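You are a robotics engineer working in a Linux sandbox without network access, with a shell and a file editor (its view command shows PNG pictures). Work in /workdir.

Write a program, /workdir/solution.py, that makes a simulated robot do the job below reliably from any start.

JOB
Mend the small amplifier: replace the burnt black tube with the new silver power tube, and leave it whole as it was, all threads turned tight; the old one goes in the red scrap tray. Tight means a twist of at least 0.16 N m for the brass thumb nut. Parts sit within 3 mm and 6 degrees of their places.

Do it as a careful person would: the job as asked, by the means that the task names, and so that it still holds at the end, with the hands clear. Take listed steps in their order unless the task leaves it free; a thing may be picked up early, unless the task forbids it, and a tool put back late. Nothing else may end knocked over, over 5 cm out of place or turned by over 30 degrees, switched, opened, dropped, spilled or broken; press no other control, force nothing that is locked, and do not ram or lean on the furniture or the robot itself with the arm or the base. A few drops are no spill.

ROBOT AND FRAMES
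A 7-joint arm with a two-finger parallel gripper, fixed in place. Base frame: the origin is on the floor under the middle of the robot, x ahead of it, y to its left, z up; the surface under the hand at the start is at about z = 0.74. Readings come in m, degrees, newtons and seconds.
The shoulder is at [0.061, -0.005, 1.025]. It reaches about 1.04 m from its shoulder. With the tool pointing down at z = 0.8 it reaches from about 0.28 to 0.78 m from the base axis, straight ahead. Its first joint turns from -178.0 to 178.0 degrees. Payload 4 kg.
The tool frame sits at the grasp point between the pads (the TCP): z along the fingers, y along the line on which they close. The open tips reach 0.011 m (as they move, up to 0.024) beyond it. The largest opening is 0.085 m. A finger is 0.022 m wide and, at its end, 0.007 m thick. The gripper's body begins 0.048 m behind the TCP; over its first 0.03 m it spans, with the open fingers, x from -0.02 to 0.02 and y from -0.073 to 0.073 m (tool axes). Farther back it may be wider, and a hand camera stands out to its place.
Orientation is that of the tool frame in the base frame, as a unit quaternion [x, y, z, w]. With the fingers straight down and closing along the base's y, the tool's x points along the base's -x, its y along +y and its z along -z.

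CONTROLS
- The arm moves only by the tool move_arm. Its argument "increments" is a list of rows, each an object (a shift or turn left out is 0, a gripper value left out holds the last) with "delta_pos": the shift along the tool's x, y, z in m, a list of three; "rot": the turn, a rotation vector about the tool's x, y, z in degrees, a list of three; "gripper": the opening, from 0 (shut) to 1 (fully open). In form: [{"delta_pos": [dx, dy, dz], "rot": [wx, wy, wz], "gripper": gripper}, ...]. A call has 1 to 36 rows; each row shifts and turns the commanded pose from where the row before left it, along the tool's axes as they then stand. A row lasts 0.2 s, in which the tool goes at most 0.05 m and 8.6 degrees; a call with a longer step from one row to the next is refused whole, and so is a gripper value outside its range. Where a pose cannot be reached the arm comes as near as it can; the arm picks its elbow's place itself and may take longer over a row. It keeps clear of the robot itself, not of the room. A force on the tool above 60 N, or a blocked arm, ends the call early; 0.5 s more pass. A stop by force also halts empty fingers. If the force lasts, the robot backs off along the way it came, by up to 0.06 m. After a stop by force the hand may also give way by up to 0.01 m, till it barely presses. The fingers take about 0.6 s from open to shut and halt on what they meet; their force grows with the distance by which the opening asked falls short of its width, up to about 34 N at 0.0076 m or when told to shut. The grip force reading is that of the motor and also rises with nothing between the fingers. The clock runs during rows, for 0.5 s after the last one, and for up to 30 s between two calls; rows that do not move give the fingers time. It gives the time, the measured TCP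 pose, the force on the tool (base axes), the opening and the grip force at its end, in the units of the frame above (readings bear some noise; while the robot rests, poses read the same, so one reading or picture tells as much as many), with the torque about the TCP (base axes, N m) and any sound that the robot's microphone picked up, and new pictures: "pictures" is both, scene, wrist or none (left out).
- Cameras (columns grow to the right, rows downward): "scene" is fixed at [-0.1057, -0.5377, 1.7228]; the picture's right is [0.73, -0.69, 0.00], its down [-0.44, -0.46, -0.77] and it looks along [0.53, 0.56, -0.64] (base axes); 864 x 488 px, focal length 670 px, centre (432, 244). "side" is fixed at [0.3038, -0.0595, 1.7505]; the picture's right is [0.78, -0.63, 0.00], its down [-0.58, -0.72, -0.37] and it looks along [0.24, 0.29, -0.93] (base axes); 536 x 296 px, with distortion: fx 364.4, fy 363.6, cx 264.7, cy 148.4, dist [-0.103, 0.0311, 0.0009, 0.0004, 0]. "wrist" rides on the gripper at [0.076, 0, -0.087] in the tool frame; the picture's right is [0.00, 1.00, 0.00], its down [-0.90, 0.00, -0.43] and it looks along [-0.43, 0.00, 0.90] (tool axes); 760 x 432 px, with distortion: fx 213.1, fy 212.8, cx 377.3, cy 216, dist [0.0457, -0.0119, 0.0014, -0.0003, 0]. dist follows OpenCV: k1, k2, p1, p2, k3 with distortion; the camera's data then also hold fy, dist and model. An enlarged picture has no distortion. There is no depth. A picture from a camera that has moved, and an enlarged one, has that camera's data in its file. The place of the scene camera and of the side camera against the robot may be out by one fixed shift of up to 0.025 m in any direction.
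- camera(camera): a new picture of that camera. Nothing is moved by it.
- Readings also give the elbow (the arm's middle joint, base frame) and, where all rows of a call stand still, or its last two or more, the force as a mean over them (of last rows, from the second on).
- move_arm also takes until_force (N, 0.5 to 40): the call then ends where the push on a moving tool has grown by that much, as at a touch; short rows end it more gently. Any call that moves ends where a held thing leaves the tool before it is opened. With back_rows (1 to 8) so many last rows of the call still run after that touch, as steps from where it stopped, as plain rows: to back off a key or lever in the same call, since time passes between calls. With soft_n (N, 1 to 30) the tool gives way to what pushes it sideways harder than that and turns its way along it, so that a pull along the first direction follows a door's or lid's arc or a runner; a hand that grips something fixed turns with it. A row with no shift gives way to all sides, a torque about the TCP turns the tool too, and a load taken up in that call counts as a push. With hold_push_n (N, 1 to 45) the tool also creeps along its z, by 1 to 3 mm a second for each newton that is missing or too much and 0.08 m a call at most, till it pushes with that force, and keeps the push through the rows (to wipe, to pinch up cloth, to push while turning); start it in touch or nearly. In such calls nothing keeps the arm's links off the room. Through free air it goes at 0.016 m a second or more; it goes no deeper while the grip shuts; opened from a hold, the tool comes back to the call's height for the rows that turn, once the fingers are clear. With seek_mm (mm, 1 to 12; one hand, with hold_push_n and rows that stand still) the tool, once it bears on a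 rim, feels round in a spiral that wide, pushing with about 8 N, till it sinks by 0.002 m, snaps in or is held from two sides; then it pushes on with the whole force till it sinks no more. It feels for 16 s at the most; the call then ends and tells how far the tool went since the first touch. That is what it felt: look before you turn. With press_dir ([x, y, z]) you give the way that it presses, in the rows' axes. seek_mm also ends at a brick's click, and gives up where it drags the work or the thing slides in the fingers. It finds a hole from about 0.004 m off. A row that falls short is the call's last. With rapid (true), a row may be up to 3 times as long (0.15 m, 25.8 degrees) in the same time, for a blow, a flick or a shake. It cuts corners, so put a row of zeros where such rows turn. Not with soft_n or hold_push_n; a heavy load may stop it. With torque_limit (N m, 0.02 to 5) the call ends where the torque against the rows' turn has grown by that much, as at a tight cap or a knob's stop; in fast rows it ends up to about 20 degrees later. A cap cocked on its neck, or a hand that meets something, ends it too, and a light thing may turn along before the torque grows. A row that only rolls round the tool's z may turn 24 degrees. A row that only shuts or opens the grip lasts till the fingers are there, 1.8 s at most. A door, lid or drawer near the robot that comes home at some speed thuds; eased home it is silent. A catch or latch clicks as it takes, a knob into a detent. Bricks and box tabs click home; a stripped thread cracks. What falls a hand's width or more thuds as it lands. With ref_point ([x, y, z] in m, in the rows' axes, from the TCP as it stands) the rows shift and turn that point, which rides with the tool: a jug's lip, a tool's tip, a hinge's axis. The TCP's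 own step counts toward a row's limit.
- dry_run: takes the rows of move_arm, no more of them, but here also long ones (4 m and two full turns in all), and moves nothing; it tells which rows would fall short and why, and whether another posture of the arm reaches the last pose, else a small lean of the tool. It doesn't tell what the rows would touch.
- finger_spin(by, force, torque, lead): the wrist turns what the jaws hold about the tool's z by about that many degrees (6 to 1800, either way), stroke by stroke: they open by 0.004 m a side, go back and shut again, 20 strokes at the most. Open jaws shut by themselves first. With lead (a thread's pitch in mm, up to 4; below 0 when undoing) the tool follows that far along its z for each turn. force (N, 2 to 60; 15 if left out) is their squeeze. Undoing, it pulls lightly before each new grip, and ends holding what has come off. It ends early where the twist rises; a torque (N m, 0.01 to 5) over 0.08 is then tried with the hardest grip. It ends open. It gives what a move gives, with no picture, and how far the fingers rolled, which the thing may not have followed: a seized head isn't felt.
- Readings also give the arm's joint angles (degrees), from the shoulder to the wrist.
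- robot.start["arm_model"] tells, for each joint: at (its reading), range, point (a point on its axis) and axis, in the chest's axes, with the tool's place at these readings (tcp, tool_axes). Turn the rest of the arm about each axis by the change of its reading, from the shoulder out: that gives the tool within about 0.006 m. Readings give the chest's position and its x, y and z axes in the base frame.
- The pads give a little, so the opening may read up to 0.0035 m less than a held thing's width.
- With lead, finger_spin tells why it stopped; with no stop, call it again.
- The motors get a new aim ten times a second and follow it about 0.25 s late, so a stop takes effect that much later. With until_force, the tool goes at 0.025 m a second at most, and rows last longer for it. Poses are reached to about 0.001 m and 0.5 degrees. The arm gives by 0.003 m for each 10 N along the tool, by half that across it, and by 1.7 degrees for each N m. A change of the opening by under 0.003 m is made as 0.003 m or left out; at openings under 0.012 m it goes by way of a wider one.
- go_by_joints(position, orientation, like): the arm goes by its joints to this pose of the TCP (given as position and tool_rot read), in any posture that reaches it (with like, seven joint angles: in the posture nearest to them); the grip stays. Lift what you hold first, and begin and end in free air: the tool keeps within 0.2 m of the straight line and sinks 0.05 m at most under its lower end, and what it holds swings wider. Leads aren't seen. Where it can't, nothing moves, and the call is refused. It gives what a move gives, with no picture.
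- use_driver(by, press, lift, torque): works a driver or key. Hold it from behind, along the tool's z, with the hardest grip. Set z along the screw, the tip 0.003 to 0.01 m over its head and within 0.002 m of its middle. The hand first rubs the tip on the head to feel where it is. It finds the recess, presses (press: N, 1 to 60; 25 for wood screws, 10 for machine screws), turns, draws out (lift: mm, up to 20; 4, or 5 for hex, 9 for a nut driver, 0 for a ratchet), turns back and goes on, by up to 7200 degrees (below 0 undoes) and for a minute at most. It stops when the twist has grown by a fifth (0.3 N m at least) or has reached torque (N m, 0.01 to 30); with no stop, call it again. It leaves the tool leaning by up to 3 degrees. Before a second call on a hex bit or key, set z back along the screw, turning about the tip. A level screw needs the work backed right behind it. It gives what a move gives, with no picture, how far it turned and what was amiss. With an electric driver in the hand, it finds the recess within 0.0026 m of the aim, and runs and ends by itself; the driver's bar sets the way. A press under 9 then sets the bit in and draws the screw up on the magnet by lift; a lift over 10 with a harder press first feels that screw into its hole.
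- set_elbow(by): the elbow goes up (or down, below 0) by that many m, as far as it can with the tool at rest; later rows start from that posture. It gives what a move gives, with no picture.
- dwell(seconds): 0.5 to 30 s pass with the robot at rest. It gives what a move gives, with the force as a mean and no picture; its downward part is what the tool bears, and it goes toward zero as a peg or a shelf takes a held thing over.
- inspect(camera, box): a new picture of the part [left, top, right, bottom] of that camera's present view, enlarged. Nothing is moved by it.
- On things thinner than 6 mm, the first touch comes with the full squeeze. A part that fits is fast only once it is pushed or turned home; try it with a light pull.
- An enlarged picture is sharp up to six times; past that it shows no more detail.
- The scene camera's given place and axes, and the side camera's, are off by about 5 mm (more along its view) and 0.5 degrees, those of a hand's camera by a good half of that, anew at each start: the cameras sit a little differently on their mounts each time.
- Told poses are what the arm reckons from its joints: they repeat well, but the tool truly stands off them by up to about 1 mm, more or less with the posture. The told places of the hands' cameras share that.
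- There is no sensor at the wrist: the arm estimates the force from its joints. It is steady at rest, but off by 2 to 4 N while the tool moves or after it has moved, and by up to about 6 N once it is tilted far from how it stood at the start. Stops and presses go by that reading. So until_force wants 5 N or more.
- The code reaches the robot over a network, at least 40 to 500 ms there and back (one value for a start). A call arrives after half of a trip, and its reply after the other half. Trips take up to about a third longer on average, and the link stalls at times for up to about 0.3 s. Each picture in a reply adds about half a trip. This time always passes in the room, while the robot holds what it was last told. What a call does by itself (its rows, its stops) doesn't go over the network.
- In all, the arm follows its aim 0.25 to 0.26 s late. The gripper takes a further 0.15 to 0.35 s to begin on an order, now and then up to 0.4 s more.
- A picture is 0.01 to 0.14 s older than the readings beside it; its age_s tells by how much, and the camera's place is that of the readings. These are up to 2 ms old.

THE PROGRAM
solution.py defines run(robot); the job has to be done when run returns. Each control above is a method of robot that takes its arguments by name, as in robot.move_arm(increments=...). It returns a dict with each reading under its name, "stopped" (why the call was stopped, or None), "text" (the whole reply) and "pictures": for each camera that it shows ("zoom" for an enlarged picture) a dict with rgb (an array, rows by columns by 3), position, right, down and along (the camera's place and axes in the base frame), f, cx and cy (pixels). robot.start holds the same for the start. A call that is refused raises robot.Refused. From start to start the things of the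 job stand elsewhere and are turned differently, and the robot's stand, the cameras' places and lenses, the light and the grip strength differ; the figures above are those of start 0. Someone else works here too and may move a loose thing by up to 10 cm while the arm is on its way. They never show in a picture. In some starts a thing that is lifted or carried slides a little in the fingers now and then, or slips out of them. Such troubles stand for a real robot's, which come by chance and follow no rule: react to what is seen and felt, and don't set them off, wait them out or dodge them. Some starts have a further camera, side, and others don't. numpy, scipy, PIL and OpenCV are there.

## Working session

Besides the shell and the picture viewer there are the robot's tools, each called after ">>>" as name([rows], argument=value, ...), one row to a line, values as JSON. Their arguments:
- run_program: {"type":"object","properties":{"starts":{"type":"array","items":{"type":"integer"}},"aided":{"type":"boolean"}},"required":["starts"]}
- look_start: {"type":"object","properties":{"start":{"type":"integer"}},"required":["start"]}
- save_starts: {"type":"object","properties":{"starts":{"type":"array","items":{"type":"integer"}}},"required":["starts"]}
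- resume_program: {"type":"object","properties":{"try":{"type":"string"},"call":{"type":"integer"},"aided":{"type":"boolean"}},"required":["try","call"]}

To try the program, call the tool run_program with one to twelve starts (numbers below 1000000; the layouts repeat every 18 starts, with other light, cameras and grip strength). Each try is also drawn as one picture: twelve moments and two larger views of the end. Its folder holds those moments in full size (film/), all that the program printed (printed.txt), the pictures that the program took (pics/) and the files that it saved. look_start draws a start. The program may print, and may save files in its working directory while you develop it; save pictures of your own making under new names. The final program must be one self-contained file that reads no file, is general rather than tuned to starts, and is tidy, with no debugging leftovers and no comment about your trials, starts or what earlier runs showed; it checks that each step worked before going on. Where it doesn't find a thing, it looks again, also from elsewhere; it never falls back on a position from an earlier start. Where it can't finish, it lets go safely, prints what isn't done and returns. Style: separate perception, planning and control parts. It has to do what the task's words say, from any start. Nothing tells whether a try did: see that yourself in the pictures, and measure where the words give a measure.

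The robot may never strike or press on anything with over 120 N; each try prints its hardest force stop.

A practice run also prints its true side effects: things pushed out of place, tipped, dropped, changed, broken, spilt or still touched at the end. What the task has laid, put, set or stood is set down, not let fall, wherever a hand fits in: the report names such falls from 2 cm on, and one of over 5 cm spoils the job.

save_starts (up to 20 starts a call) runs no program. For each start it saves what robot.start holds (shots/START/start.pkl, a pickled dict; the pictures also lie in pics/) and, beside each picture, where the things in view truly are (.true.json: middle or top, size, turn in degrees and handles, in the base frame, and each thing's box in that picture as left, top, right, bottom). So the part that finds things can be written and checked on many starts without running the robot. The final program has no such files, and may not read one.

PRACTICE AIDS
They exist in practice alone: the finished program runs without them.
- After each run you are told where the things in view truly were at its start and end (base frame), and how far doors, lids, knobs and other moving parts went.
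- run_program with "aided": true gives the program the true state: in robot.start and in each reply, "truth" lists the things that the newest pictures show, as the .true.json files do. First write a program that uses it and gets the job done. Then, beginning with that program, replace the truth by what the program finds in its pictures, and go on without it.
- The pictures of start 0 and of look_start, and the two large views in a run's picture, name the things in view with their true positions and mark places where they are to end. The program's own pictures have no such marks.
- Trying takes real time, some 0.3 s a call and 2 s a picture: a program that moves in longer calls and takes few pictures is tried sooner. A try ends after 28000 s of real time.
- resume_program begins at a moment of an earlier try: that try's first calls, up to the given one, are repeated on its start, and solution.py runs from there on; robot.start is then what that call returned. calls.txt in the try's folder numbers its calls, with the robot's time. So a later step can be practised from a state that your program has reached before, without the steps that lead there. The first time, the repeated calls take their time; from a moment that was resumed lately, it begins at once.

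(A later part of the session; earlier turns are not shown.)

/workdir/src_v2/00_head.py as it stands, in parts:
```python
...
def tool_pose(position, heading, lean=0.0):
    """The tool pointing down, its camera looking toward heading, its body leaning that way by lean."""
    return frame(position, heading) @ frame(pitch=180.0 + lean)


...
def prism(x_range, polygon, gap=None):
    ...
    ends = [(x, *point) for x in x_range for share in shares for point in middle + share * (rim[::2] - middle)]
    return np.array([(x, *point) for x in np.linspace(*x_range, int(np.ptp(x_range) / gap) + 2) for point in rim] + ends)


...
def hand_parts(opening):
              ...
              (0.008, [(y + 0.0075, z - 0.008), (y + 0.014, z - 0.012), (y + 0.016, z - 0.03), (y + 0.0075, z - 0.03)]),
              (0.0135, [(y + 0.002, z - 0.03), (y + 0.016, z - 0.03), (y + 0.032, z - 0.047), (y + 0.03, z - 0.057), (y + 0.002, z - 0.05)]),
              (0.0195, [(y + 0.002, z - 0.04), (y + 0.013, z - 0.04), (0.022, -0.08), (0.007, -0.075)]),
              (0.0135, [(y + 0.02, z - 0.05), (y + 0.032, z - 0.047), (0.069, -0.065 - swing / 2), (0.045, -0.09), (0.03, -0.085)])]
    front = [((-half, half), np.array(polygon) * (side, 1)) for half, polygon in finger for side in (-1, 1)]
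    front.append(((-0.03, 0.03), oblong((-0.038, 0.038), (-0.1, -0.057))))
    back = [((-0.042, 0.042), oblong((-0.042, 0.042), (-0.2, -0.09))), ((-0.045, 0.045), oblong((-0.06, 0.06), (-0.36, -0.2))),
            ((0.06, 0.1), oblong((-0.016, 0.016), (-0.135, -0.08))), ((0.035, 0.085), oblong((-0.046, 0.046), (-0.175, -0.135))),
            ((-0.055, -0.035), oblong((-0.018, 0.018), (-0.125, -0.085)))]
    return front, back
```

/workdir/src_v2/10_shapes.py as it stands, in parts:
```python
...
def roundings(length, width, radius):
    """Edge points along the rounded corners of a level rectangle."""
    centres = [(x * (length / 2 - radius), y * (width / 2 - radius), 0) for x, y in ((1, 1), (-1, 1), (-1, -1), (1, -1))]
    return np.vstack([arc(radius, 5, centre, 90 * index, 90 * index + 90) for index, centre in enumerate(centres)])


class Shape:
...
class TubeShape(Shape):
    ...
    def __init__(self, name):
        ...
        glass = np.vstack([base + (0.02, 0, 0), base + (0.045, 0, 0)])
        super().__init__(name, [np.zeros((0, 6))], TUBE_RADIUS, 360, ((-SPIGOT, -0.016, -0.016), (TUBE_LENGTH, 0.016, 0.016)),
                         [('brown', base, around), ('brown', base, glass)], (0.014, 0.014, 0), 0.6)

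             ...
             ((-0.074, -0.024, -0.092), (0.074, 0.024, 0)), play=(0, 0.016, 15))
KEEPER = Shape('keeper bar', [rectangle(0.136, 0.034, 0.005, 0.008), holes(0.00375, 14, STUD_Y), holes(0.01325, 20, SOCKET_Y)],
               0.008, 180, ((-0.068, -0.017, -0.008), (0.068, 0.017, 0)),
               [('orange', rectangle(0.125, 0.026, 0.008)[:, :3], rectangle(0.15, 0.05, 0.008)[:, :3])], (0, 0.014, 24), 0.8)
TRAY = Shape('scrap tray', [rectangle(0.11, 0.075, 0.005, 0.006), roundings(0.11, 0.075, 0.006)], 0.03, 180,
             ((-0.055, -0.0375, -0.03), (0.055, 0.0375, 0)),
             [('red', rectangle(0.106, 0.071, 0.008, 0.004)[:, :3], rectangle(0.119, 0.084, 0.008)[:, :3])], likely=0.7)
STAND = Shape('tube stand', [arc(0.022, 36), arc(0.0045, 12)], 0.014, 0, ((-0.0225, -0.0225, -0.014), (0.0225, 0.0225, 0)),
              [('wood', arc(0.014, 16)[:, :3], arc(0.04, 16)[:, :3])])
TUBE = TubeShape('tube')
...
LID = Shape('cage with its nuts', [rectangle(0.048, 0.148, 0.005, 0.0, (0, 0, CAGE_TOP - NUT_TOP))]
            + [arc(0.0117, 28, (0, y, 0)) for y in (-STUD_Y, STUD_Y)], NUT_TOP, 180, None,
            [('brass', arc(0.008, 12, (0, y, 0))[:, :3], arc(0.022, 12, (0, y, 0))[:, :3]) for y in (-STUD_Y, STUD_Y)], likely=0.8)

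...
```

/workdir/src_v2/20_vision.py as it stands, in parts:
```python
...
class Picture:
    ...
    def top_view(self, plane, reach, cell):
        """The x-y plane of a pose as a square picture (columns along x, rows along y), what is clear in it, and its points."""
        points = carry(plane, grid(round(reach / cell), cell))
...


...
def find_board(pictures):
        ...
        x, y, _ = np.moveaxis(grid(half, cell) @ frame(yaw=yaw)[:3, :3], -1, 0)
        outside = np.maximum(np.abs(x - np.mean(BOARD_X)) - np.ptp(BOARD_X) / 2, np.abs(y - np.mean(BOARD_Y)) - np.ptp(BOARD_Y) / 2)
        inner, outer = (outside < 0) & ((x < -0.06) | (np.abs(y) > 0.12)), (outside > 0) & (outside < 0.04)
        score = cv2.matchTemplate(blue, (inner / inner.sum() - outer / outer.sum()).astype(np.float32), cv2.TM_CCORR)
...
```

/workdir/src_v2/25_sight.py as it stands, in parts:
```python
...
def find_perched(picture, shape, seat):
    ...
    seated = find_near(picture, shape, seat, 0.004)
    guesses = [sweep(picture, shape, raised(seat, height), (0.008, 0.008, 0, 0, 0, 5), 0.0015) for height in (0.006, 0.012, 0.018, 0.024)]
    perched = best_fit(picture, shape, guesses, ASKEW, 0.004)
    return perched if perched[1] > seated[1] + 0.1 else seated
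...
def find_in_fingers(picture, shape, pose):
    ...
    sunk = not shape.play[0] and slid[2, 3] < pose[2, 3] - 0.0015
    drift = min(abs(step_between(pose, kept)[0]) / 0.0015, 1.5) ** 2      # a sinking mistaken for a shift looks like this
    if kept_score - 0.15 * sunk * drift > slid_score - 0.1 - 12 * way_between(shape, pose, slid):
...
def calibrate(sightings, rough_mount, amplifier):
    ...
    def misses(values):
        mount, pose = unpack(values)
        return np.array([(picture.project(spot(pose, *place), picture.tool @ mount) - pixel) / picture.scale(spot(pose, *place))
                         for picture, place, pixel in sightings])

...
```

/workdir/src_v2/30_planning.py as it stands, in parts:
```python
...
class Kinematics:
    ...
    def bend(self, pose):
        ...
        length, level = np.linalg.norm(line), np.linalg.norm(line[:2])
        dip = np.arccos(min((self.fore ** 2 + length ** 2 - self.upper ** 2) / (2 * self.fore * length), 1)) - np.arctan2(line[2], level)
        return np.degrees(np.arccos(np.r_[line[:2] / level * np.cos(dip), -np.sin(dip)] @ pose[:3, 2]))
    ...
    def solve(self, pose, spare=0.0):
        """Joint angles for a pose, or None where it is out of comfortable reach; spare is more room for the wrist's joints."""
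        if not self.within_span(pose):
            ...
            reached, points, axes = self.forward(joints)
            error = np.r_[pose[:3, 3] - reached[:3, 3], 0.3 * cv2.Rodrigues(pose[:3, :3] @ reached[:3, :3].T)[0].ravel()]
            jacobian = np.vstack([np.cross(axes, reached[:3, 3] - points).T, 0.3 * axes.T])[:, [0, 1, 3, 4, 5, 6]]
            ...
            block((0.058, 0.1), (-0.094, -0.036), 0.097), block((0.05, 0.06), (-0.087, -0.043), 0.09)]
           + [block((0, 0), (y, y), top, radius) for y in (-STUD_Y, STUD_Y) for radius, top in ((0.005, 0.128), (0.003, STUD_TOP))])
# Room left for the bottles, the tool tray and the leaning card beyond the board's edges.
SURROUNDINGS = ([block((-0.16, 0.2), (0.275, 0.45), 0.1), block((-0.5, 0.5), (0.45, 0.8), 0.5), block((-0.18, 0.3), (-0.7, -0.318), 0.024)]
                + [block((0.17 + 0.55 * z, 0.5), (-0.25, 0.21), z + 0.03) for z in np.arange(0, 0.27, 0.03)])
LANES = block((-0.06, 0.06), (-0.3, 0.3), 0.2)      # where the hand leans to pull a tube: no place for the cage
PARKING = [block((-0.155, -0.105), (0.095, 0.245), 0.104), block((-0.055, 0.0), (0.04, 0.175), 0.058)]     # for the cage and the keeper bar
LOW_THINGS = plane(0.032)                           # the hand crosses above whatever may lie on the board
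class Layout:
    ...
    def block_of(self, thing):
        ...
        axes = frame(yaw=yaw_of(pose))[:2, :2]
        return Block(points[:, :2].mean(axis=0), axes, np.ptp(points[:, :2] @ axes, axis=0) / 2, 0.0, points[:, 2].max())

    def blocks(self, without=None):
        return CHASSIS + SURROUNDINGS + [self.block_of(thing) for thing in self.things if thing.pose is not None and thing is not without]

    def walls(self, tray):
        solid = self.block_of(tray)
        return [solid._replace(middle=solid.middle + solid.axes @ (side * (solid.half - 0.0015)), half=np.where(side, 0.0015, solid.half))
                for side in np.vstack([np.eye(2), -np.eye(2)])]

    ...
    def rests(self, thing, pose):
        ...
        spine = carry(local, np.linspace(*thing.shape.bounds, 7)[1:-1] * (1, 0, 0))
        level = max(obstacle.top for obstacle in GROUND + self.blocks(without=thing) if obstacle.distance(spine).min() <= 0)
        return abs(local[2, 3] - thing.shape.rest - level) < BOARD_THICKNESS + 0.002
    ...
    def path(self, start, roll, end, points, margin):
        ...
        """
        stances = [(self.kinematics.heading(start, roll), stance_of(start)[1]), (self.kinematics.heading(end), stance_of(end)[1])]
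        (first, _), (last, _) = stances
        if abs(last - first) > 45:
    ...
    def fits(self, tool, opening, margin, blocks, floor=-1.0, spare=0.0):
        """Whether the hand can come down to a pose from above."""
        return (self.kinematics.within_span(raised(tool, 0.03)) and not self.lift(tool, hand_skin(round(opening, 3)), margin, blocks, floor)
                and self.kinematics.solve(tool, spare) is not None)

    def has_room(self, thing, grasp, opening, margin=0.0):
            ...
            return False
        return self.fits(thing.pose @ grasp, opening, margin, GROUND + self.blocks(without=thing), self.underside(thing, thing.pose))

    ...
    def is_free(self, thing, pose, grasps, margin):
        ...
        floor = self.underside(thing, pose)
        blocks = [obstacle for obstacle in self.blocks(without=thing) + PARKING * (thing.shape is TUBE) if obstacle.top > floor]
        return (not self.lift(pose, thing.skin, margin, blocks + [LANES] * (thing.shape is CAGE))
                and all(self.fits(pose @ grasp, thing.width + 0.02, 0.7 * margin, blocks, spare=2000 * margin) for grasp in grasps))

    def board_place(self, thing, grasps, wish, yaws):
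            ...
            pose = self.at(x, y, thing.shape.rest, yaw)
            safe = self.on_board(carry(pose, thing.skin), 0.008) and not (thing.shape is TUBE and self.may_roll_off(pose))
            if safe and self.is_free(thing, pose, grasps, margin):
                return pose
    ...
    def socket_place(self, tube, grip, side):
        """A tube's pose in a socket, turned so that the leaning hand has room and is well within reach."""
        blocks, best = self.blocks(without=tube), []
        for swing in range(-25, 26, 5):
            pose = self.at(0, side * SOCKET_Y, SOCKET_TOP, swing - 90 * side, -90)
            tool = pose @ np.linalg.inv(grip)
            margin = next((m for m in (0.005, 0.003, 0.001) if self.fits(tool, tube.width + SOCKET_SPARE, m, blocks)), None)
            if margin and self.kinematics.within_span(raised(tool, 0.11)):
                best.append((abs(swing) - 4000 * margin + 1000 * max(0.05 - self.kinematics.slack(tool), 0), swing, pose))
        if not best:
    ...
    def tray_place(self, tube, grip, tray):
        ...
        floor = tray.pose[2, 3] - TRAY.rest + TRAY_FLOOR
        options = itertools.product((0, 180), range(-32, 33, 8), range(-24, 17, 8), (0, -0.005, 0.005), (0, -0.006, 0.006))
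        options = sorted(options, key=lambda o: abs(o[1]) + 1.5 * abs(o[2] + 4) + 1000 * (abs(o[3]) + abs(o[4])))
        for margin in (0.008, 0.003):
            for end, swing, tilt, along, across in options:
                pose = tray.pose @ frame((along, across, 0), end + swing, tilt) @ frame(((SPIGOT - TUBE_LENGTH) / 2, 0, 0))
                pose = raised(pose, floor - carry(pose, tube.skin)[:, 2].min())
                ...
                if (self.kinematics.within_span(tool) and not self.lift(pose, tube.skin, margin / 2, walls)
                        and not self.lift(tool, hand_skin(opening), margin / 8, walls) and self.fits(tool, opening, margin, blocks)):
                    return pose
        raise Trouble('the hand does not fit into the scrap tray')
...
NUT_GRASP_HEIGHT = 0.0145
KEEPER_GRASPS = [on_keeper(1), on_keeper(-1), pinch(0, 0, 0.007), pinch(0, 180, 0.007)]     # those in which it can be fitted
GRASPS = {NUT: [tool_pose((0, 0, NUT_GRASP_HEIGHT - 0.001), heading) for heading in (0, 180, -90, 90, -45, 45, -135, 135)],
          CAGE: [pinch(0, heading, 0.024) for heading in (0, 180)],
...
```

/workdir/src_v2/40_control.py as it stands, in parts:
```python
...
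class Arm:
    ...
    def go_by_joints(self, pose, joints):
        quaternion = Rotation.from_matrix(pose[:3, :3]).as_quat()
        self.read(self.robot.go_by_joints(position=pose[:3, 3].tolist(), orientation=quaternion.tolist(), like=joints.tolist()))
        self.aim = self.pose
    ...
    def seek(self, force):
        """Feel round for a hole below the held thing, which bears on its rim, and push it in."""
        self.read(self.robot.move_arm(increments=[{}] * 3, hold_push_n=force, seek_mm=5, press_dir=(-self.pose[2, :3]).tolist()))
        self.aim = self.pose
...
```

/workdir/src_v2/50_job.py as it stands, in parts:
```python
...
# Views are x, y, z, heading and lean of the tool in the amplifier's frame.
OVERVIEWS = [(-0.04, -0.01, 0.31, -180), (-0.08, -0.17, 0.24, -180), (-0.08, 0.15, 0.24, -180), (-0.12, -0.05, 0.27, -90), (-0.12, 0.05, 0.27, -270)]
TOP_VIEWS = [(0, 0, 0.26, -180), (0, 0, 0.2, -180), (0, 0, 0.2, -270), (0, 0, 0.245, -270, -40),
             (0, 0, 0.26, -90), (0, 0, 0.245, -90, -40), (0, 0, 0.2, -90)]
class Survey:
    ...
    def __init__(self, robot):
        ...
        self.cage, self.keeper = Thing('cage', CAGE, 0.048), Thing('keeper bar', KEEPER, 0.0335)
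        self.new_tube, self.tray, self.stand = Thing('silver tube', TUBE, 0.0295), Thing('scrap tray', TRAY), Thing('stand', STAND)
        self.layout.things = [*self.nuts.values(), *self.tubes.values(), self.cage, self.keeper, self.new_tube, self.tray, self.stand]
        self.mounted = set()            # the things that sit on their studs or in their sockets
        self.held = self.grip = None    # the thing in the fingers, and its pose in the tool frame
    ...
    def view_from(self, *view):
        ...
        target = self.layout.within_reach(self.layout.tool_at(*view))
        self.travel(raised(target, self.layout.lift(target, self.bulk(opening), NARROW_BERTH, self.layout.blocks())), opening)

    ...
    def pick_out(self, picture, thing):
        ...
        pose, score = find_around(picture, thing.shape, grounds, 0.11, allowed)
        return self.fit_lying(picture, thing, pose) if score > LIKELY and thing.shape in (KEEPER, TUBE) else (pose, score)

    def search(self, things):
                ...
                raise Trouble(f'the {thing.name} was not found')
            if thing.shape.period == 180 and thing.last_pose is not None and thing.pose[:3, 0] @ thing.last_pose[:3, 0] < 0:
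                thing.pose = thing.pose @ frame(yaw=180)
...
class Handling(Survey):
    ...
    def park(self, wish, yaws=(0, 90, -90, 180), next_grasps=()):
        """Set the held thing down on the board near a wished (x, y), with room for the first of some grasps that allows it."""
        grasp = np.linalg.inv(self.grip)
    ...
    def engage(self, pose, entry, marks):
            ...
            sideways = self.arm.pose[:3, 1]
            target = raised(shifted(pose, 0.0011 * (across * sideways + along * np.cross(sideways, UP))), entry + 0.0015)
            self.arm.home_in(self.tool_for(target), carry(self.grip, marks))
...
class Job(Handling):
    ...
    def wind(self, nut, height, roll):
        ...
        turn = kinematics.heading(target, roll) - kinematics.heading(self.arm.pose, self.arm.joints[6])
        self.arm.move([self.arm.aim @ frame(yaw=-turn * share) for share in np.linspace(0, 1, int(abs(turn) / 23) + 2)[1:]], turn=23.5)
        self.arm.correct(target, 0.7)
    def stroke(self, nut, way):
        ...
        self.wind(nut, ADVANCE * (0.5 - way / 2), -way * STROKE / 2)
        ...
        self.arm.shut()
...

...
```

```bash
cd /workdir; cat > tmp/wrap.py <<'EOF'
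exec(open('/workdir/tmp/ed.py').read())
# by hand
sub('20_vision.py','"""The x-y plane of a pose as a square picture (columns along x, rows along y), what is clear in it, and its points."""',
    '"""A pose\'s x-y plane as a square picture (columns along x, rows along y), its clear pixels and its points."""')
sub('25_sight.py',"    drift = min(abs(step_between(pose, kept)[0]) / 0.0015, 1.5) ** 2      # a sinking mistaken for a shift looks like this",
    "    drift = min(abs(step_between(pose, kept)[0]) / 0.0015, 1.5) ** 2      # a sinking can pass for such a shift")
sub('30_planning.py','"""Joint angles for a pose, or None where it is out of comfortable reach; spare is more room for the wrist\'s joints."""',
    '"""Joint angles for a pose, or None if it is out of easy reach; spare is more room for the wrist\'s joints."""')
sub('30_planning.py',"PARKING = [block((-0.155, -0.105), (0.095, 0.245), 0.104), block((-0.055, 0.0), (0.04, 0.175), 0.058)]     # for the cage and the keeper bar",
    "PARKING = [block((-0.155, -0.105), (0.095, 0.245), 0.104),      # kept free for the cage\n           block((-0.055, 0.0), (0.04, 0.175), 0.058)]          # and for the keeper bar")
sub('30_planning.py',"KEEPER_GRASPS = [on_keeper(1), on_keeper(-1), pinch(0, 0, 0.007), pinch(0, 180, 0.007)]     # those in which it can be fitted",
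    "KEEPER_GRASPS = [on_keeper(1), on_keeper(-1), pinch(0, 0, 0.007), pinch(0, 180, 0.007)]     # in these it can be fitted")
sub('50_job.py','"""Set the held thing down on the board near a wished (x, y), with room for the first of some grasps that allows it."""',
    '"""Set the held thing on the board near a wished (x, y), with room for the first next grasp that allows it."""')
sub('50_job.py',"        if self.held is tube or self.layout.may_roll_off(tube.pose) and self.take_if_room(tube, [SOCKET_GRASP, *GRASPS[TUBE]]):",
    "        grasps = [SOCKET_GRASP, *GRASPS[TUBE]]\n        if self.held is tube or (self.layout.may_roll_off(tube.pose) and self.take_if_room(tube, grasps)):")
sub('50_job.py',"            if thing.shape.period == 180 and thing.last_pose is not None and thing.pose[:3, 0] @ thing.last_pose[:3, 0] < 0:",
    "            before = thing.last_pose\n            if thing.shape.period == 180 and before is not None and thing.pose[:3, 0] @ before[:3, 0] < 0:")
sub('50_job.py',"        return self.fit_lying(picture, thing, pose) if score > LIKELY and thing.shape in (KEEPER, TUBE) else (pose, score)",
    "        if score > LIKELY and thing.shape in (KEEPER, TUBE):\n            return self.fit_lying(picture, thing, pose)\n        return pose, score")
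sub('50_job.py',"""        self.new_tube, self.tray, self.stand = Thing('silver tube', TUBE, 0.0295), Thing('scrap tray', TRAY), Thing('stand', STAND)
        self.layout.things = [*self.nuts.values(), *self.tubes.values(), self.cage, self.keeper, self.new_tube, self.tray, self.stand]
""","""        self.new_tube = Thing('silver tube', TUBE, 0.0295)
        self.tray, self.stand = Thing('scrap tray', TRAY), Thing('stand', STAND)
        self.layout.things = [*self.nuts.values(), *self.tubes.values(), self.cage, self.keeper,
                              self.new_tube, self.tray, self.stand]
""")
sub('50_job.py',"        self.travel(raised(target, self.layout.lift(target, self.bulk(opening), NARROW_BERTH, self.layout.blocks())), opening)",
    "        lift = self.layout.lift(target, self.bulk(opening), NARROW_BERTH, self.layout.blocks())\n        self.travel(raised(target, lift), opening)")
sub('50_job.py',"            target = raised(shifted(pose, 0.0011 * (across * sideways + along * np.cross(sideways, UP))), entry + 0.0015)",
    "            offset = 0.0011 * (across * sideways + along * np.cross(sideways, UP))\n            target = raised(shifted(pose, offset), entry + 0.0015)")
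sub('50_job.py',"        self.arm.move([self.arm.aim @ frame(yaw=-turn * share) for share in np.linspace(0, 1, int(abs(turn) / 23) + 2)[1:]], turn=23.5)",
    "        shares = np.linspace(0, 1, int(abs(turn) / 23) + 2)[1:]\n        self.arm.move([self.arm.aim @ frame(yaw=-turn * share) for share in shares], turn=23.5)")
sub('50_job.py',"        self.park((-0.09, -0.12), (180, -135, 135, -150, 150, -120, 120, -90, 90, -45, 45, 0), [SOCKET_GRASP, GRASPS[TUBE][0]])",
    "        yaws = (180, -135, 135, -150, 150, -120, 120, -90, 90, -45, 45, 0)\n        self.park((-0.09, -0.12), yaws, [SOCKET_GRASP, GRASPS[TUBE][0]])")
sub('40_control.py',"        self.read(self.robot.move_arm(increments=[{}] * 3, hold_push_n=force, seek_mm=5, press_dir=(-self.pose[2, :3]).tolist()))",
    "        down = (-self.pose[2, :3]).tolist()\n        self.read(self.robot.move_arm(increments=[{}] * 3, hold_push_n=force, seek_mm=5, press_dir=down))")
sub('40_control.py',"""        quaternion = Rotation.from_matrix(pose[:3, :3]).as_quat()
        self.read(self.robot.go_by_joints(position=pose[:3, 3].tolist(), orientation=quaternion.tolist(), like=joints.tolist()))""",
"""        quaternion = Rotation.from_matrix(pose[:3, :3]).as_quat().tolist()
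        self.read(self.robot.go_by_joints(position=pose[:3, 3].tolist(), orientation=quaternion, like=joints.tolist()))""")
sub('30_planning.py',"        dip = np.arccos(min((self.fore ** 2 + length ** 2 - self.upper ** 2) / (2 * self.fore * length), 1)) - np.arctan2(line[2], level)",
    "        cosine = (self.fore ** 2 + length ** 2 - self.upper ** 2) / (2 * self.fore * length)\n        dip = np.arccos(min(cosine, 1)) - np.arctan2(line[2], level)")
sub('30_planning.py',"            error = np.r_[pose[:3, 3] - reached[:3, 3], 0.3 * cv2.Rodrigues(pose[:3, :3] @ reached[:3, :3].T)[0].ravel()]",
    "            turn = cv2.Rodrigues(pose[:3, :3] @ reached[:3, :3].T)[0].ravel()\n            error = np.r_[pose[:3, 3] - reached[:3, 3], 0.3 * turn]")
sub('30_planning.py',"        return Block(points[:, :2].mean(axis=0), axes, np.ptp(points[:, :2] @ axes, axis=0) / 2, 0.0, points[:, 2].max())",
    "        half = np.ptp(points[:, :2] @ axes, axis=0) / 2\n        return Block(points[:, :2].mean(axis=0), axes, half, 0.0, points[:, 2].max())")
sub('30_planning.py',"        return CHASSIS + SURROUNDINGS + [self.block_of(thing) for thing in self.things if thing.pose is not None and thing is not without]",
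    "        placed = [thing for thing in self.things if thing.pose is not None and thing is not without]\n        return CHASSIS + SURROUNDINGS + [self.block_of(thing) for thing in placed]")
sub('30_planning.py',"        level = max(obstacle.top for obstacle in GROUND + self.blocks(without=thing) if obstacle.distance(spine).min() <= 0)",
    "        obstacles = GROUND + self.blocks(without=thing)\n        level = max(obstacle.top for obstacle in obstacles if obstacle.distance(spine).min() <= 0)")
sub('30_planning.py',"""        return (self.kinematics.within_span(raised(tool, 0.03)) and not self.lift(tool, hand_skin(round(opening, 3)), margin, blocks, floor)
""","""        return (self.kinematics.within_span(raised(tool, 0.03))
                and not self.lift(tool, hand_skin(round(opening, 3)), margin, blocks, floor)
""")
sub('30_planning.py',"        return self.fits(thing.pose @ grasp, opening, margin, GROUND + self.blocks(without=thing), self.underside(thing, thing.pose))",
    "        blocks = GROUND + self.blocks(without=thing)\n        return self.fits(thing.pose @ grasp, opening, margin, blocks, self.underside(thing, thing.pose))")
sub('30_planning.py',"        blocks = [obstacle for obstacle in self.blocks(without=thing) + PARKING * (thing.shape is TUBE) if obstacle.top > floor]",
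    "        obstacles = self.blocks(without=thing) + PARKING * (thing.shape is TUBE)\n        blocks = [obstacle for obstacle in obstacles if obstacle.top > floor]")
sub('30_planning.py',"""            safe = self.on_board(carry(pose, thing.skin), 0.008) and not (thing.shape is TUBE and self.may_roll_off(pose))
            if safe and self.is_free(thing, pose, grasps, margin):""","""            if thing.shape is TUBE and self.may_roll_off(pose):
                continue
            if self.on_board(carry(pose, thing.skin), 0.008) and self.is_free(thing, pose, grasps, margin):""")
sub('30_planning.py',"""        blocks, best = self.blocks(without=tube), []
""","""        blocks, opening, best = self.blocks(without=tube), tube.width + SOCKET_SPARE, []
""")
sub('30_planning.py',"if self.fits(tool, tube.width + SOCKET_SPARE, m, blocks)), None)","if self.fits(tool, opening, m, blocks)), None)")
sub('30_planning.py',"                best.append((abs(swing) - 4000 * margin + 1000 * max(0.05 - self.kinematics.slack(tool), 0), swing, pose))",
    "                stretch = max(0.05 - self.kinematics.slack(tool), 0)\n                best.append((abs(swing) - 4000 * margin + 1000 * stretch, swing, pose))")
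sub('30_planning.py',"                pose = tray.pose @ frame((along, across, 0), end + swing, tilt) @ frame(((SPIGOT - TUBE_LENGTH) / 2, 0, 0))",
    "                middle = tray.pose @ frame((along, across, 0), end + swing, tilt)\n                pose = middle @ frame(((SPIGOT - TUBE_LENGTH) / 2, 0, 0))")
sub('00_head.py',"    return np.array([(x, *point) for x in np.linspace(*x_range, int(np.ptp(x_range) / gap) + 2) for point in rim] + ends)",
    "    sides = [(x, *point) for x in np.linspace(*x_range, int(np.ptp(x_range) / gap) + 2) for point in rim]\n    return np.array(sides + ends)")
sub('00_head.py',"""              (0.0135, [(y + 0.002, z - 0.03), (y + 0.016, z - 0.03), (y + 0.032, z - 0.047), (y + 0.03, z - 0.057), (y + 0.002, z - 0.05)]),""",
"""              (0.0135, [(y + 0.002, z - 0.03), (y + 0.016, z - 0.03), (y + 0.032, z - 0.047), (y + 0.03, z - 0.057),
                        (y + 0.002, z - 0.05)]),""")
sub('00_head.py',"""(0.069, -0.065 - swing / 2), (0.045, -0.09), (0.03, -0.085)])]""","""(0.069, -0.065 - swing / 2), (0.045, -0.09),
                        (0.03, -0.085)])]""")
sub('00_head.py',"(-0.2, -0.09))), ((-0.045","(-0.2, -0.09))),\n            ((-0.045")
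sub('00_head.py',"(-0.135, -0.08))), ((0.035","(-0.135, -0.08))),\n            ((0.035")
sub('10_shapes.py',"""    centres = [(x * (length / 2 - radius), y * (width / 2 - radius), 0) for x, y in ((1, 1), (-1, 1), (-1, -1), (1, -1))]
""","""    signs = ((1, 1), (-1, 1), (-1, -1), (1, -1))
    centres = [(x * (length / 2 - radius), y * (width / 2 - radius), 0) for x, y in signs]
""")
sub('10_shapes.py',"""        super().__init__(name, [np.zeros((0, 6))], TUBE_RADIUS, 360, ((-SPIGOT, -0.016, -0.016), (TUBE_LENGTH, 0.016, 0.016)),
""","""        bounds = ((-SPIGOT, -0.016, -0.016), (TUBE_LENGTH, 0.016, 0.016))
        super().__init__(name, [np.zeros((0, 6))], TUBE_RADIUS, 360, bounds,
""")
sub('10_shapes.py',"KEEPER = Shape('keeper bar', [rect","KEEPER = Shape('keeper bar',\n               [rect")
sub('10_shapes.py',"rectangle(0.15, 0.05, 0.008)[:, :3])], (0, 0.014, 24), 0.8)","rectangle(0.15, 0.05, 0.008)[:, :3])],\n               play=(0, 0.014, 24), likely=0.8)")
sub('10_shapes.py',"0.014, 0, ((-0.0225","0.014, 0,\n              ((-0.0225")
sub('10_shapes.py',"for y in (-STUD_Y, STUD_Y)], likely=0.8)","for y in (-STUD_Y, STUD_Y)],\n            likely=0.8)")
sub('20_vision.py',"np.ptp(BOARD_X) / 2, np.abs(y","np.ptp(BOARD_X) / 2,\n                             np.abs(y")
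sub('25_sight.py',"0.0015) for height in (0.006, 0.012, 0.018, 0.024)]","0.0015)\n               for height in (0.006, 0.012, 0.018, 0.024)]")
sub('25_sight.py',"""        return np.array([(picture.project(spot(pose, *place), picture.tool @ mount) - pixel) / picture.scale(spot(pose, *place))
                         for picture, place, pixel in sightings])""","""        return np.array([(picture.project(spot(pose, *place), picture.tool @ mount) - pixel)
                         / picture.scale(spot(pose, *place)) for picture, place, pixel in sightings])""")
sub('30_planning.py',"top, radius) for y in (-STUD_Y, STUD_Y) for radius","top, radius)\n              for y in (-STUD_Y, STUD_Y) for radius")
sub('30_planning.py',"(0.45, 0.8), 0.5), block(","(0.45, 0.8), 0.5),\n                 block(")
sub('30_planning.py',"(solid.half - 0.0015)), half=","(solid.half - 0.0015)),\n                               half=")
sub('30_planning.py',"stance_of(start)[1]), (self.kin","stance_of(start)[1]),\n                   (self.kin")
sub('30_planning.py',"blocks, spare=2000 * margin) for grasp in grasps))","blocks, spare=2000 * margin)\n                        for grasp in grasps))")
sub('30_planning.py',"range(-24, 17, 8), (0, -0.005","range(-24, 17, 8),\n                                    (0, -0.005")
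sub('30_planning.py',"margin / 8, walls) and self.fits(","margin / 8, walls)\n                        and self.fits(")
sub('30_planning.py',"heading) for heading in (0, 180, -90, 90, -45","heading)\n                for heading in (0, 180, -90, 90, -45")
sub('50_job.py',"(-0.08, 0.15, 0.24, -180), (-0.12","(-0.08, 0.15, 0.24, -180),\n             (-0.12")
sub('50_job.py',"way * STROKE * share) for share in","way * STROKE * share)\n                for share in")
sub('50_job.py',"-STROKE * share) @ around for share in","-STROKE * share) @ around\n                       for share in")
EOF
python3 tmp/wrap.py; python3 build.py; awk 'length>120{print NR": "$0}' solution.py; python3 - <<'EOF'
import re
L=open('/workdir/solution.py').read().split('\n')
for i,l in enumerate(L):
    if re.match(r'(def|class|@|# ====)',l) and i>2 and L[i-1]=='' and L[i-2]!='' and not L[i-2].startswith('# ==='): print(i+1,l)
EOF
python3 -m pyflakes solution.py; python3 -m pycodestyle --max-line-length=120 solution.py 2>&1 | head
```

```text
1842 lines
19 # ======================================================================================
632 # ======================================================================================
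1006 # ======================================================================================
python3.13: No module named pycodestyle
python3.13: No module named pyflakes
```

```bash
cd /workdir; sed -i '1i\\' src/30_planning.py src/40_control.py; python3 build.py; grep -n -B3 '^# Planning\|^# Control\|^# The job\|^# Perception\|^LYING' solution.py | grep -v '=====' | head -60; python3 - <<'EOF'
import importlib.util, numpy as np, pickle, glob
def load(p,n):
    s=importlib.util.spec_from_file_location(n,p); m=importlib.util.module_from_spec(s); s.loader.exec_module(m); return m
a=load('/workdir/tmp/solution_before_wrap.py','a'); b=load('/workdir/solution.py','b')
for n in ['NUT','CAGE','KEEPER','TRAY','STAND','TUBE','LID']:
    x,y=getattr(a,n),getattr(b,n); assert np.array_equal(x.edges,y.edges) and x.play==y.play and x.likely==y.likely and x.bounds==y.bounds,n
assert np.array_equal(a.hand_skin(0.04),b.hand_skin(0.04))
print('same shapes')
EOF
cp solution.py tmp/final_A.py
```

```text
1844 lines
147-
148-
150:# Perception: what the parts look like
--
274-
275-
277:# Perception: finding shapes in pictures
--
520-    return best[1]
521-
522-
523:LYING = (0.01, 0.01, 0, 0, 0, 5)             # how far a fit may stray: a thing that lies level,
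--
631-
632-
634:# Planning
--
1006-
1007-
1009:# Control
--
1136-
1137-
1139:# The job: looking about
--
1376-
1377-
1379:# The job: taking, setting down and fitting
--
1521-
1522-
1524:# The job: its steps
same shapes
```

>>> run_program(starts=[59,60,61,62,63,64,65,66,67], aided=false)

```text
start 59: the program ran to its end; ended at 1046 s after 474 calls; force stops 0; side effects: none; picture: runs/026_start59/film.png
truly, at the start (base frame, m): tube cage middle [0.43, 0.324, 0.843], turned -45.0 degrees; silver power tube middle [0.393, 0.205, 0.763], turned 48.0 degrees; brass thumb nut middle [0.389, 0.365, 0.895], turned -45.0 degrees; brass thumb nut middle [0.471, 0.283, 0.895], turned -45.0 degrees; scrap top [0.588, 0.189, 0.751], turned -169.0 degrees; amplifier chassis middle [0.446, 0.34, 0.823], turned -45.0 degrees; blue job board middle [0.43, 0.31, 0.75], turned -45.0 degrees; fret wax bottle middle [0.147, 0.465, 0.766], turned -45.0 degrees; fretboard oil bottle middle [0.2, 0.518, 0.78], turned -45.0 degrees
truly, at the end (base frame, m): tube cage middle [0.429, 0.325, 0.843], turned -46.0 degrees; silver power tube middle [0.447, 0.307, 0.84], turned -72.0 degrees; brass thumb nut middle [0.388, 0.366, 0.895], turned -29.0 degrees; brass thumb nut middle [0.47, 0.284, 0.895], turned -35.0 degrees; burnt black tube middle [0.587, 0.186, 0.766], turned -86.0 degrees; scrap top [0.587, 0.19, 0.751], turned -169.0 degrees; amplifier chassis middle [0.445, 0.341, 0.823], turned -45.0 degrees; blue job board middle [0.43, 0.311, 0.75], turned -45.0 degrees; red scrap tray middle [0.587, 0.19, 0.762], turned -169.0 degrees; fretboard oil bottle middle [0.2, 0.518, 0.78], turned -45.0 degrees; fret wax bottle middle [0.147, 0.465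, 0.766], turned -45.0 degrees; amplifier leaflet middle [0.627, 0.508, 0.873], turned -45.0 degrees; string cleaner bottle middle [0.249, 0.568, 0.782], turned -45.0 degrees
The amplifier is mended.

start 60: the program ran to its end; ended at 837 s after 432 calls; force stops 0; side effects: none; picture: runs/026_start60/film.png
truly, at the start (base frame, m): tube cage middle [0.533, -0.125, 0.843], turned -90.0 degrees; silver power tube middle [0.365, -0.324, 0.763], turned 78.0 degrees; brass thumb nut middle [0.533, -0.067, 0.895], turned -90.0 degrees; brass thumb nut middle [0.533, -0.183, 0.895], turned -90.0 degrees; scrap top [0.593, -0.335, 0.751], turned -90.0 degrees; red scrap tray middle [0.593, -0.335, 0.762], turned -90.0 degrees; amplifier chassis middle [0.555, -0.125, 0.823], turned -90.0 degrees; blue job board middle [0.523, -0.135, 0.75], turned -90.0 degrees
truly, at the end (base frame, m): tube cage middle [0.533, -0.125, 0.843], turned -90.0 degrees; silver power tube middle [0.533, -0.151, 0.84], turned -104.0 degrees; brass thumb nut middle [0.533, -0.067, 0.895], turned -88.0 degrees; brass thumb nut middle [0.533, -0.183, 0.895], turned -74.0 degrees; burnt black tube middle [0.59, -0.332, 0.766], turned 173.0 degrees; scrap top [0.593, -0.335, 0.751], turned -90.0 degrees; amplifier chassis middle [0.556, -0.125, 0.823], turned -90.0 degrees; blue job board middle [0.523, -0.135, 0.75], turned -90.0 degrees; red scrap tray middle [0.593, -0.335, 0.762], turned -90.0 degrees; fretboard oil bottle middle [0.508, 0.175, 0.78], turned -90.0 degrees; fret wax bottle middle [0.433, 0.175, 0.766], turned -90.0 degrees; amplifier leaflet middle [0.803, -0.135, 0.873], turned -90.0 degrees; string cleaner bottle middle [0.578, 0.175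, 0.782], turned -90.0 degrees
The amplifier is mended.

start 61: the program ran to its end; ended at 915 s after 439 calls; force stops 0; side effects: none; picture: runs/026_start61/film.png
truly, at the start (base frame, m): tube cage middle [0.583, -0.125, 0.843], turned -90.0 degrees; silver power tube middle [0.468, -0.174, 0.763], turned 153.0 degrees; brass thumb nut middle [0.583, -0.067, 0.895], turned -90.0 degrees; brass thumb nut middle [0.583, -0.183, 0.895], turned -90.0 degrees; scrap top [0.587, -0.298, 0.751], turned 0.0 degrees; amplifier chassis middle [0.605, -0.125, 0.823], turned -90.0 degrees; blue job board middle [0.573, -0.135, 0.75], turned -90.0 degrees; red scrap tray middle [0.587, -0.298, 0.762], turned 0.0 degrees
truly, at the end (base frame, m): tube cage middle [0.584, -0.126, 0.843], turned -90.0 degrees; silver power tube middle [0.583, -0.151, 0.84], turned -119.0 degrees; brass thumb nut middle [0.583, -0.067, 0.895], turned -78.0 degrees; brass thumb nut middle [0.583, -0.183, 0.895], turned -71.0 degrees; burnt black tube middle [0.585, -0.296, 0.766], turned 97.0 degrees; scrap top [0.587, -0.298, 0.751], turned 0.0 degrees; amplifier chassis middle [0.606, -0.125, 0.823], turned -90.0 degrees; blue job board middle [0.573, -0.135, 0.75], turned -90.0 degrees; red scrap tray middle [0.587, -0.298, 0.762], turned 0.0 degrees; fretboard oil bottle middle [0.558, 0.175, 0.78], turned -90.0 degrees; fret wax bottle middle [0.483, 0.175, 0.766], turned -90.0 degrees; amplifier leaflet middle [0.853, -0.135, 0.873], turned -90.0 degrees; string cleaner bottle middle [0.628, 0.175, 0.782], turned -90.0 degrees
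The amplifier is mended.

start 62: the program ran to its end; ended at 883 s after 438 calls; force stops 0; side effects: none; picture: runs/026_start62/film.png
truly, at the start (base frame, m): tube cage middle [0.583, -0.125, 0.843], turned -90.0 degrees; silver power tube middle [0.458, -0.285, 0.763], turned 28.0 degrees; brass thumb nut middle [0.583, -0.067, 0.895], turned -90.0 degrees; brass thumb nut middle [0.583, -0.183, 0.895], turned -90.0 degrees; scrap top [0.643, -0.335, 0.751], turned -90.0 degrees; fret wax bottle middle [0.483, 0.175, 0.766], turned -90.0 degrees
truly, at the end (base frame, m): tube cage middle [0.583, -0.125, 0.843], turned -90.0 degrees; silver power tube middle [0.582, -0.151, 0.84], turned -119.0 degrees; brass thumb nut middle [0.583, -0.067, 0.895], turned -83.0 degrees; brass thumb nut middle [0.582, -0.183, 0.895], turned -71.0 degrees; burnt black tube middle [0.641, -0.333, 0.767], turned 159.0 degrees; scrap top [0.643, -0.335, 0.751], turned -90.0 degrees; amplifier chassis middle [0.605, -0.125, 0.823], turned -90.0 degrees; blue job board middle [0.573, -0.135, 0.75], turned -90.0 degrees; red scrap tray middle [0.643, -0.335, 0.762], turned -90.0 degrees; fretboard oil bottle middle [0.558, 0.175, 0.78], turned -90.0 degrees; fret wax bottle middle [0.483, 0.175, 0.766], turned -90.0 degrees; amplifier leaflet middle [0.853, -0.135, 0.873], turned -90.0 degrees; string cleaner bottle middle [0.628, 0.175, 0.782], turned -90.0 degrees
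The amplifier is mended.

start 63: the program ran to its end; ended at 883 s after 439 calls; force stops 0; side effects: none; picture: runs/026_start63/film.png
truly, at the start (base frame, m): tube cage middle [0.633, 0.075, 0.843], turned -90.0 degrees; silver power tube middle [0.496, 0.055, 0.763], turned -10.0 degrees; brass thumb nut middle [0.633, 0.133, 0.895], turned -90.0 degrees; brass thumb nut middle [0.633, 0.017, 0.895], turned -90.0 degrees; scrap top [0.693, -0.135, 0.751], turned -90.0 degrees
truly, at the end (base frame, m): tube cage middle [0.634, 0.075, 0.843], turned -90.0 degrees; silver power tube middle [0.633, 0.049, 0.84], turned -61.0 degrees; brass thumb nut middle [0.633, 0.133, 0.895], turned -74.0 degrees; brass thumb nut middle [0.633, 0.017, 0.895], turned -79.0 degrees; burnt black tube middle [0.696, -0.133, 0.766], turned 7.0 degrees; scrap top [0.693, -0.135, 0.751], turned -90.0 degrees; amplifier chassis middle [0.655, 0.075, 0.823], turned -90.0 degrees; blue job board middle [0.623, 0.065, 0.75], turned -90.0 degrees; red scrap tray middle [0.693, -0.135, 0.762], turned -90.0 degrees; fretboard oil bottle middle [0.608, 0.375, 0.78], turned -90.0 degrees; fret wax bottle middle [0.533, 0.375, 0.766], turned -90.0 degrees; amplifier leaflet middle [0.903, 0.065, 0.873], turned -90.0 degrees; string cleaner bottle middle [0.678, 0.375, 0.782], turned -90.0 degrees
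The amplifier is mended.

start 64: the program ran to its end; ended at 889 s after 453 calls; force stops 0; side effects: none; picture: runs/026_start64/film.png
truly, at the start (base frame, m): tube cage middle [0.633, -0.025, 0.843], turned -90.0 degrees; silver power tube middle [0.525, -0.28, 0.763], turned -49.0 degrees; brass thumb nut middle [0.633, 0.033, 0.895], turned -90.0 degrees; brass thumb nut middle [0.633, -0.083, 0.895], turned -90.0 degrees; scrap top [0.483, -0.091, 0.751], turned 96.0 degrees; red scrap tray middle [0.483, -0.091, 0.762], turned 96.0 degrees; amplifier chassis middle [0.655, -0.025, 0.823], turned -90.0 degrees; blue job board middle [0.623, -0.035, 0.75], turned -90.0 degrees
truly, at the end (base frame, m): tube cage middle [0.634, -0.025, 0.843], turned -90.0 degrees; silver power tube middle [0.633, -0.05, 0.84], turned -110.0 degrees; brass thumb nut middle [0.633, 0.034, 0.895], turned -80.0 degrees; brass thumb nut middle [0.633, -0.082, 0.895], turned -81.0 degrees; burnt black tube middle [0.48, -0.09, 0.766], turned 179.0 degrees; scrap top [0.483, -0.091, 0.751], turned 96.0 degrees; amplifier chassis middle [0.655, -0.024, 0.823], turned -90.0 degrees; red scrap tray middle [0.483, -0.091, 0.762], turned 96.0 degrees; blue job board middle [0.623, -0.035, 0.75], turned -90.0 degrees; fretboard oil bottle middle [0.608, 0.275, 0.78], turned -90.0 degrees; fret wax bottle middle [0.533, 0.275, 0.766], turned -90.0 degrees; amplifier leaflet middle [0.903, -0.035, 0.873], turned -90.0 degrees; string cleaner bottle middle [0.678, 0.275, 0.782], turned -90.0 degrees
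take off the cage: the load slipped out of the fingers
The amplifier is mended.

start 65: the program ran to its end; ended at 863 s after 446 calls; force stops 0; side effects: none; picture: runs/026_start65/film.png
truly, at the start (base frame, m): tube cage middle [0.359, -0.465, 0.843], turned -135.0 degrees; silver power tube middle [0.108, -0.56, 0.763], turned -99.0 degrees; brass thumb nut middle [0.4, -0.424, 0.895], turned -135.0 degrees; brass thumb nut middle [0.318, -0.506, 0.895], turned -135.0 degrees; scrap top [0.241, -0.612, 0.751], turned -46.0 degrees
truly, at the end (base frame, m): tube cage middle [0.36, -0.465, 0.843], turned -135.0 degrees; silver power tube middle [0.341, -0.483, 0.84], turned -151.0 degrees; brass thumb nut middle [0.401, -0.424, 0.895], turned -130.0 degrees; brass thumb nut middle [0.318, -0.506, 0.895], turned -117.0 degrees; burnt black tube middle [0.243, -0.608, 0.766], turned 51.0 degrees; scrap top [0.241, -0.612, 0.751], turned -46.0 degrees; amplifier chassis middle [0.375, -0.481, 0.823], turned -135.0 degrees; blue job board middle [0.345, -0.465, 0.75], turned -135.0 degrees; red scrap tray middle [0.241, -0.612, 0.762], turned -46.0 degrees; fretboard oil bottle middle [0.554, -0.235, 0.78], turned -135.0 degrees; fret wax bottle middle [0.501, -0.182, 0.766], turned -135.0 degrees; amplifier leaflet middle [0.527, -0.68, 0.873], turned -135.0 degrees; string cleaner bottle middle [0.603, -0.285, 0.782], turned -135.0 degrees
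The amplifier is mended.

start 66: the program ran to its end; ended at 860 s after 436 calls; force stops 0; side effects: none; picture: runs/026_start66/film.png
truly, at the start (base frame, m): tube cage middle [0.533, -0.025, 0.843], turned -90.0 degrees; silver power tube middle [0.388, -0.213, 0.762], turned 124.0 degrees; brass thumb nut middle [0.533, 0.033, 0.895], turned -90.0 degrees; brass thumb nut middle [0.533, -0.083, 0.895], turned -90.0 degrees; scrap top [0.502, -0.243, 0.752], turned -136.0 degrees; fret wax bottle middle [0.433, 0.275, 0.766], turned -90.0 degrees
truly, at the end (base frame, m): tube cage middle [0.532, -0.025, 0.843], turned -90.0 degrees; silver power tube middle [0.533, -0.051, 0.84], turned -105.0 degrees; brass thumb nut middle [0.532, 0.033, 0.895], turned -78.0 degrees; brass thumb nut middle [0.533, -0.083, 0.895], turned -83.0 degrees; burnt black tube middle [0.517, -0.255, 0.767], turned -44.0 degrees; scrap top [0.502, -0.244, 0.752], turned -136.0 degrees; amplifier chassis middle [0.555, -0.025, 0.823], turned -90.0 degrees; blue job board middle [0.523, -0.035, 0.75], turned -90.0 degrees; red scrap tray middle [0.503, -0.244, 0.763], turned -136.0 degrees; fretboard oil bottle middle [0.508, 0.275, 0.78], turned -90.0 degrees; fret wax bottle middle [0.433, 0.275, 0.766], turned -90.0 degrees; amplifier leaflet middle [0.803, -0.035, 0.873], turned -90.0 degrees; string cleaner bottle middle [0.578, 0.275, 0.782], turned -90.0 degrees
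The amplifier is mended.

start 67: the program ran to its end; ended at 960 s after 443 calls; force stops 0; side effects: none; picture: runs/026_start67/film.png
truly, at the start (base frame, m): tube cage middle [0.465, -0.501, 0.843], turned -135.0 degrees; silver power tube middle [0.3, -0.529, 0.763], turned -60.0 degrees; brass thumb nut middle [0.506, -0.46, 0.895], turned -135.0 degrees; brass thumb nut middle [0.424, -0.542, 0.895], turned -135.0 degrees; scrap top [0.262, -0.666, 0.751], turned 133.0 degrees
truly, at the end (base frame, m): tube cage middle [0.465, -0.501, 0.843], turned -135.0 degrees; silver power tube middle [0.447, -0.519, 0.84], turned -122.0 degrees; brass thumb nut middle [0.507, -0.459, 0.895], turned -123.0 degrees; brass thumb nut middle [0.425, -0.541, 0.895], turned -125.0 degrees; burnt black tube middle [0.261, -0.664, 0.766], turned 49.0 degrees; scrap top [0.262, -0.666, 0.751], turned 133.0 degrees; amplifier chassis middle [0.482, -0.516, 0.823], turned -135.0 degrees; blue job board middle [0.452, -0.501, 0.75], turned -135.0 degrees; red scrap tray middle [0.262, -0.666, 0.762], turned 133.0 degrees; fretboard oil bottle middle [0.66, -0.271, 0.78], turned -135.0 degrees; fret wax bottle middle [0.607, -0.218, 0.766], turned -135.0 degrees; amplifier leaflet middle [0.649, -0.698, 0.873], turned -135.0 degrees; string cleaner bottle middle [0.709, -0.32, 0.782], turned -135.0 degrees
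The amplifier is mended.
```

View /workdir/runs/026_start66/film.png

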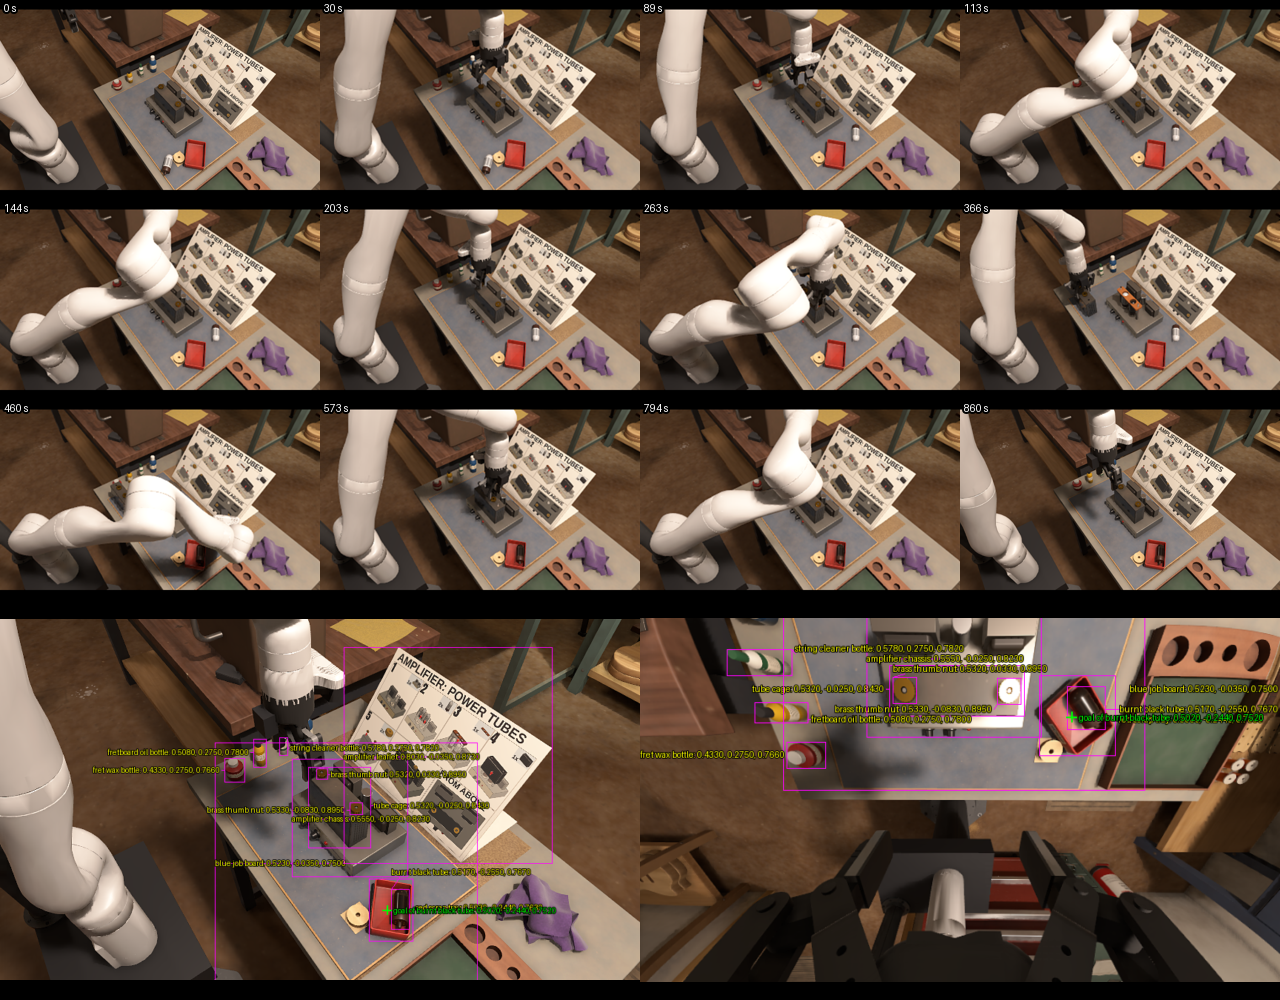

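```bash
cd /workdir; ls runs/026_start64 runs/026_start64/film; grep -n -i 'left the tool\|thud\|crack' runs/026_start*/calls.txt | cut -c1-260 | head; grep -c . runs/026_start64/calls.txt; grep -n 'finger_spin' runs/026_start*/calls.txt | cut -c1-260
```

```text
runs/026_start64:
calls.txt
film
film.png
pics
printed.txt
solution.py

runs/026_start64/film:
00_0s.png
01_32s.png
02_81s.png
03_107s.png
04_157s.png
05_202s.png
06_281s.png
07_348s.png
08_491s.png
09_611s.png
10_811s.png
11_889s.png
453
runs/026_start59/calls.txt:399:399 880.0 s finger_spin
runs/026_start59/calls.txt:471:471 1040.0 s finger_spin
runs/026_start60/calls.txt:358:358 683.6 s finger_spin
runs/026_start60/calls.txt:429:429 831.0 s finger_spin
runs/026_start61/calls.txt:363:363 745.9 s finger_spin
runs/026_start61/calls.txt:435:435 907.3 s finger_spin
runs/026_start62/calls.txt:363:363 723.9 s finger_spin
runs/026_start62/calls.txt:435:435 876.7 s finger_spin
runs/026_start63/calls.txt:365:365 719.2 s finger_spin
runs/026_start63/calls.txt:436:436 877.9 s finger_spin
runs/026_start64/calls.txt:379:379 730.9 s finger_spin
runs/026_start64/calls.txt:450:450 883.3 s finger_spin
runs/026_start65/calls.txt:371:371 706.9 s finger_spin
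runs/026_start65/calls.txt:442:442 855.9 s finger_spin
runs/026_start66/calls.txt:362:362 705.1 s finger_spin
runs/026_start66/calls.txt:433:433 853.8 s finger_spin
runs/026_start67/calls.txt:369:369 786.5 s finger_spin
runs/026_start67/calls.txt:440:440 954.4 s finger_spin
```

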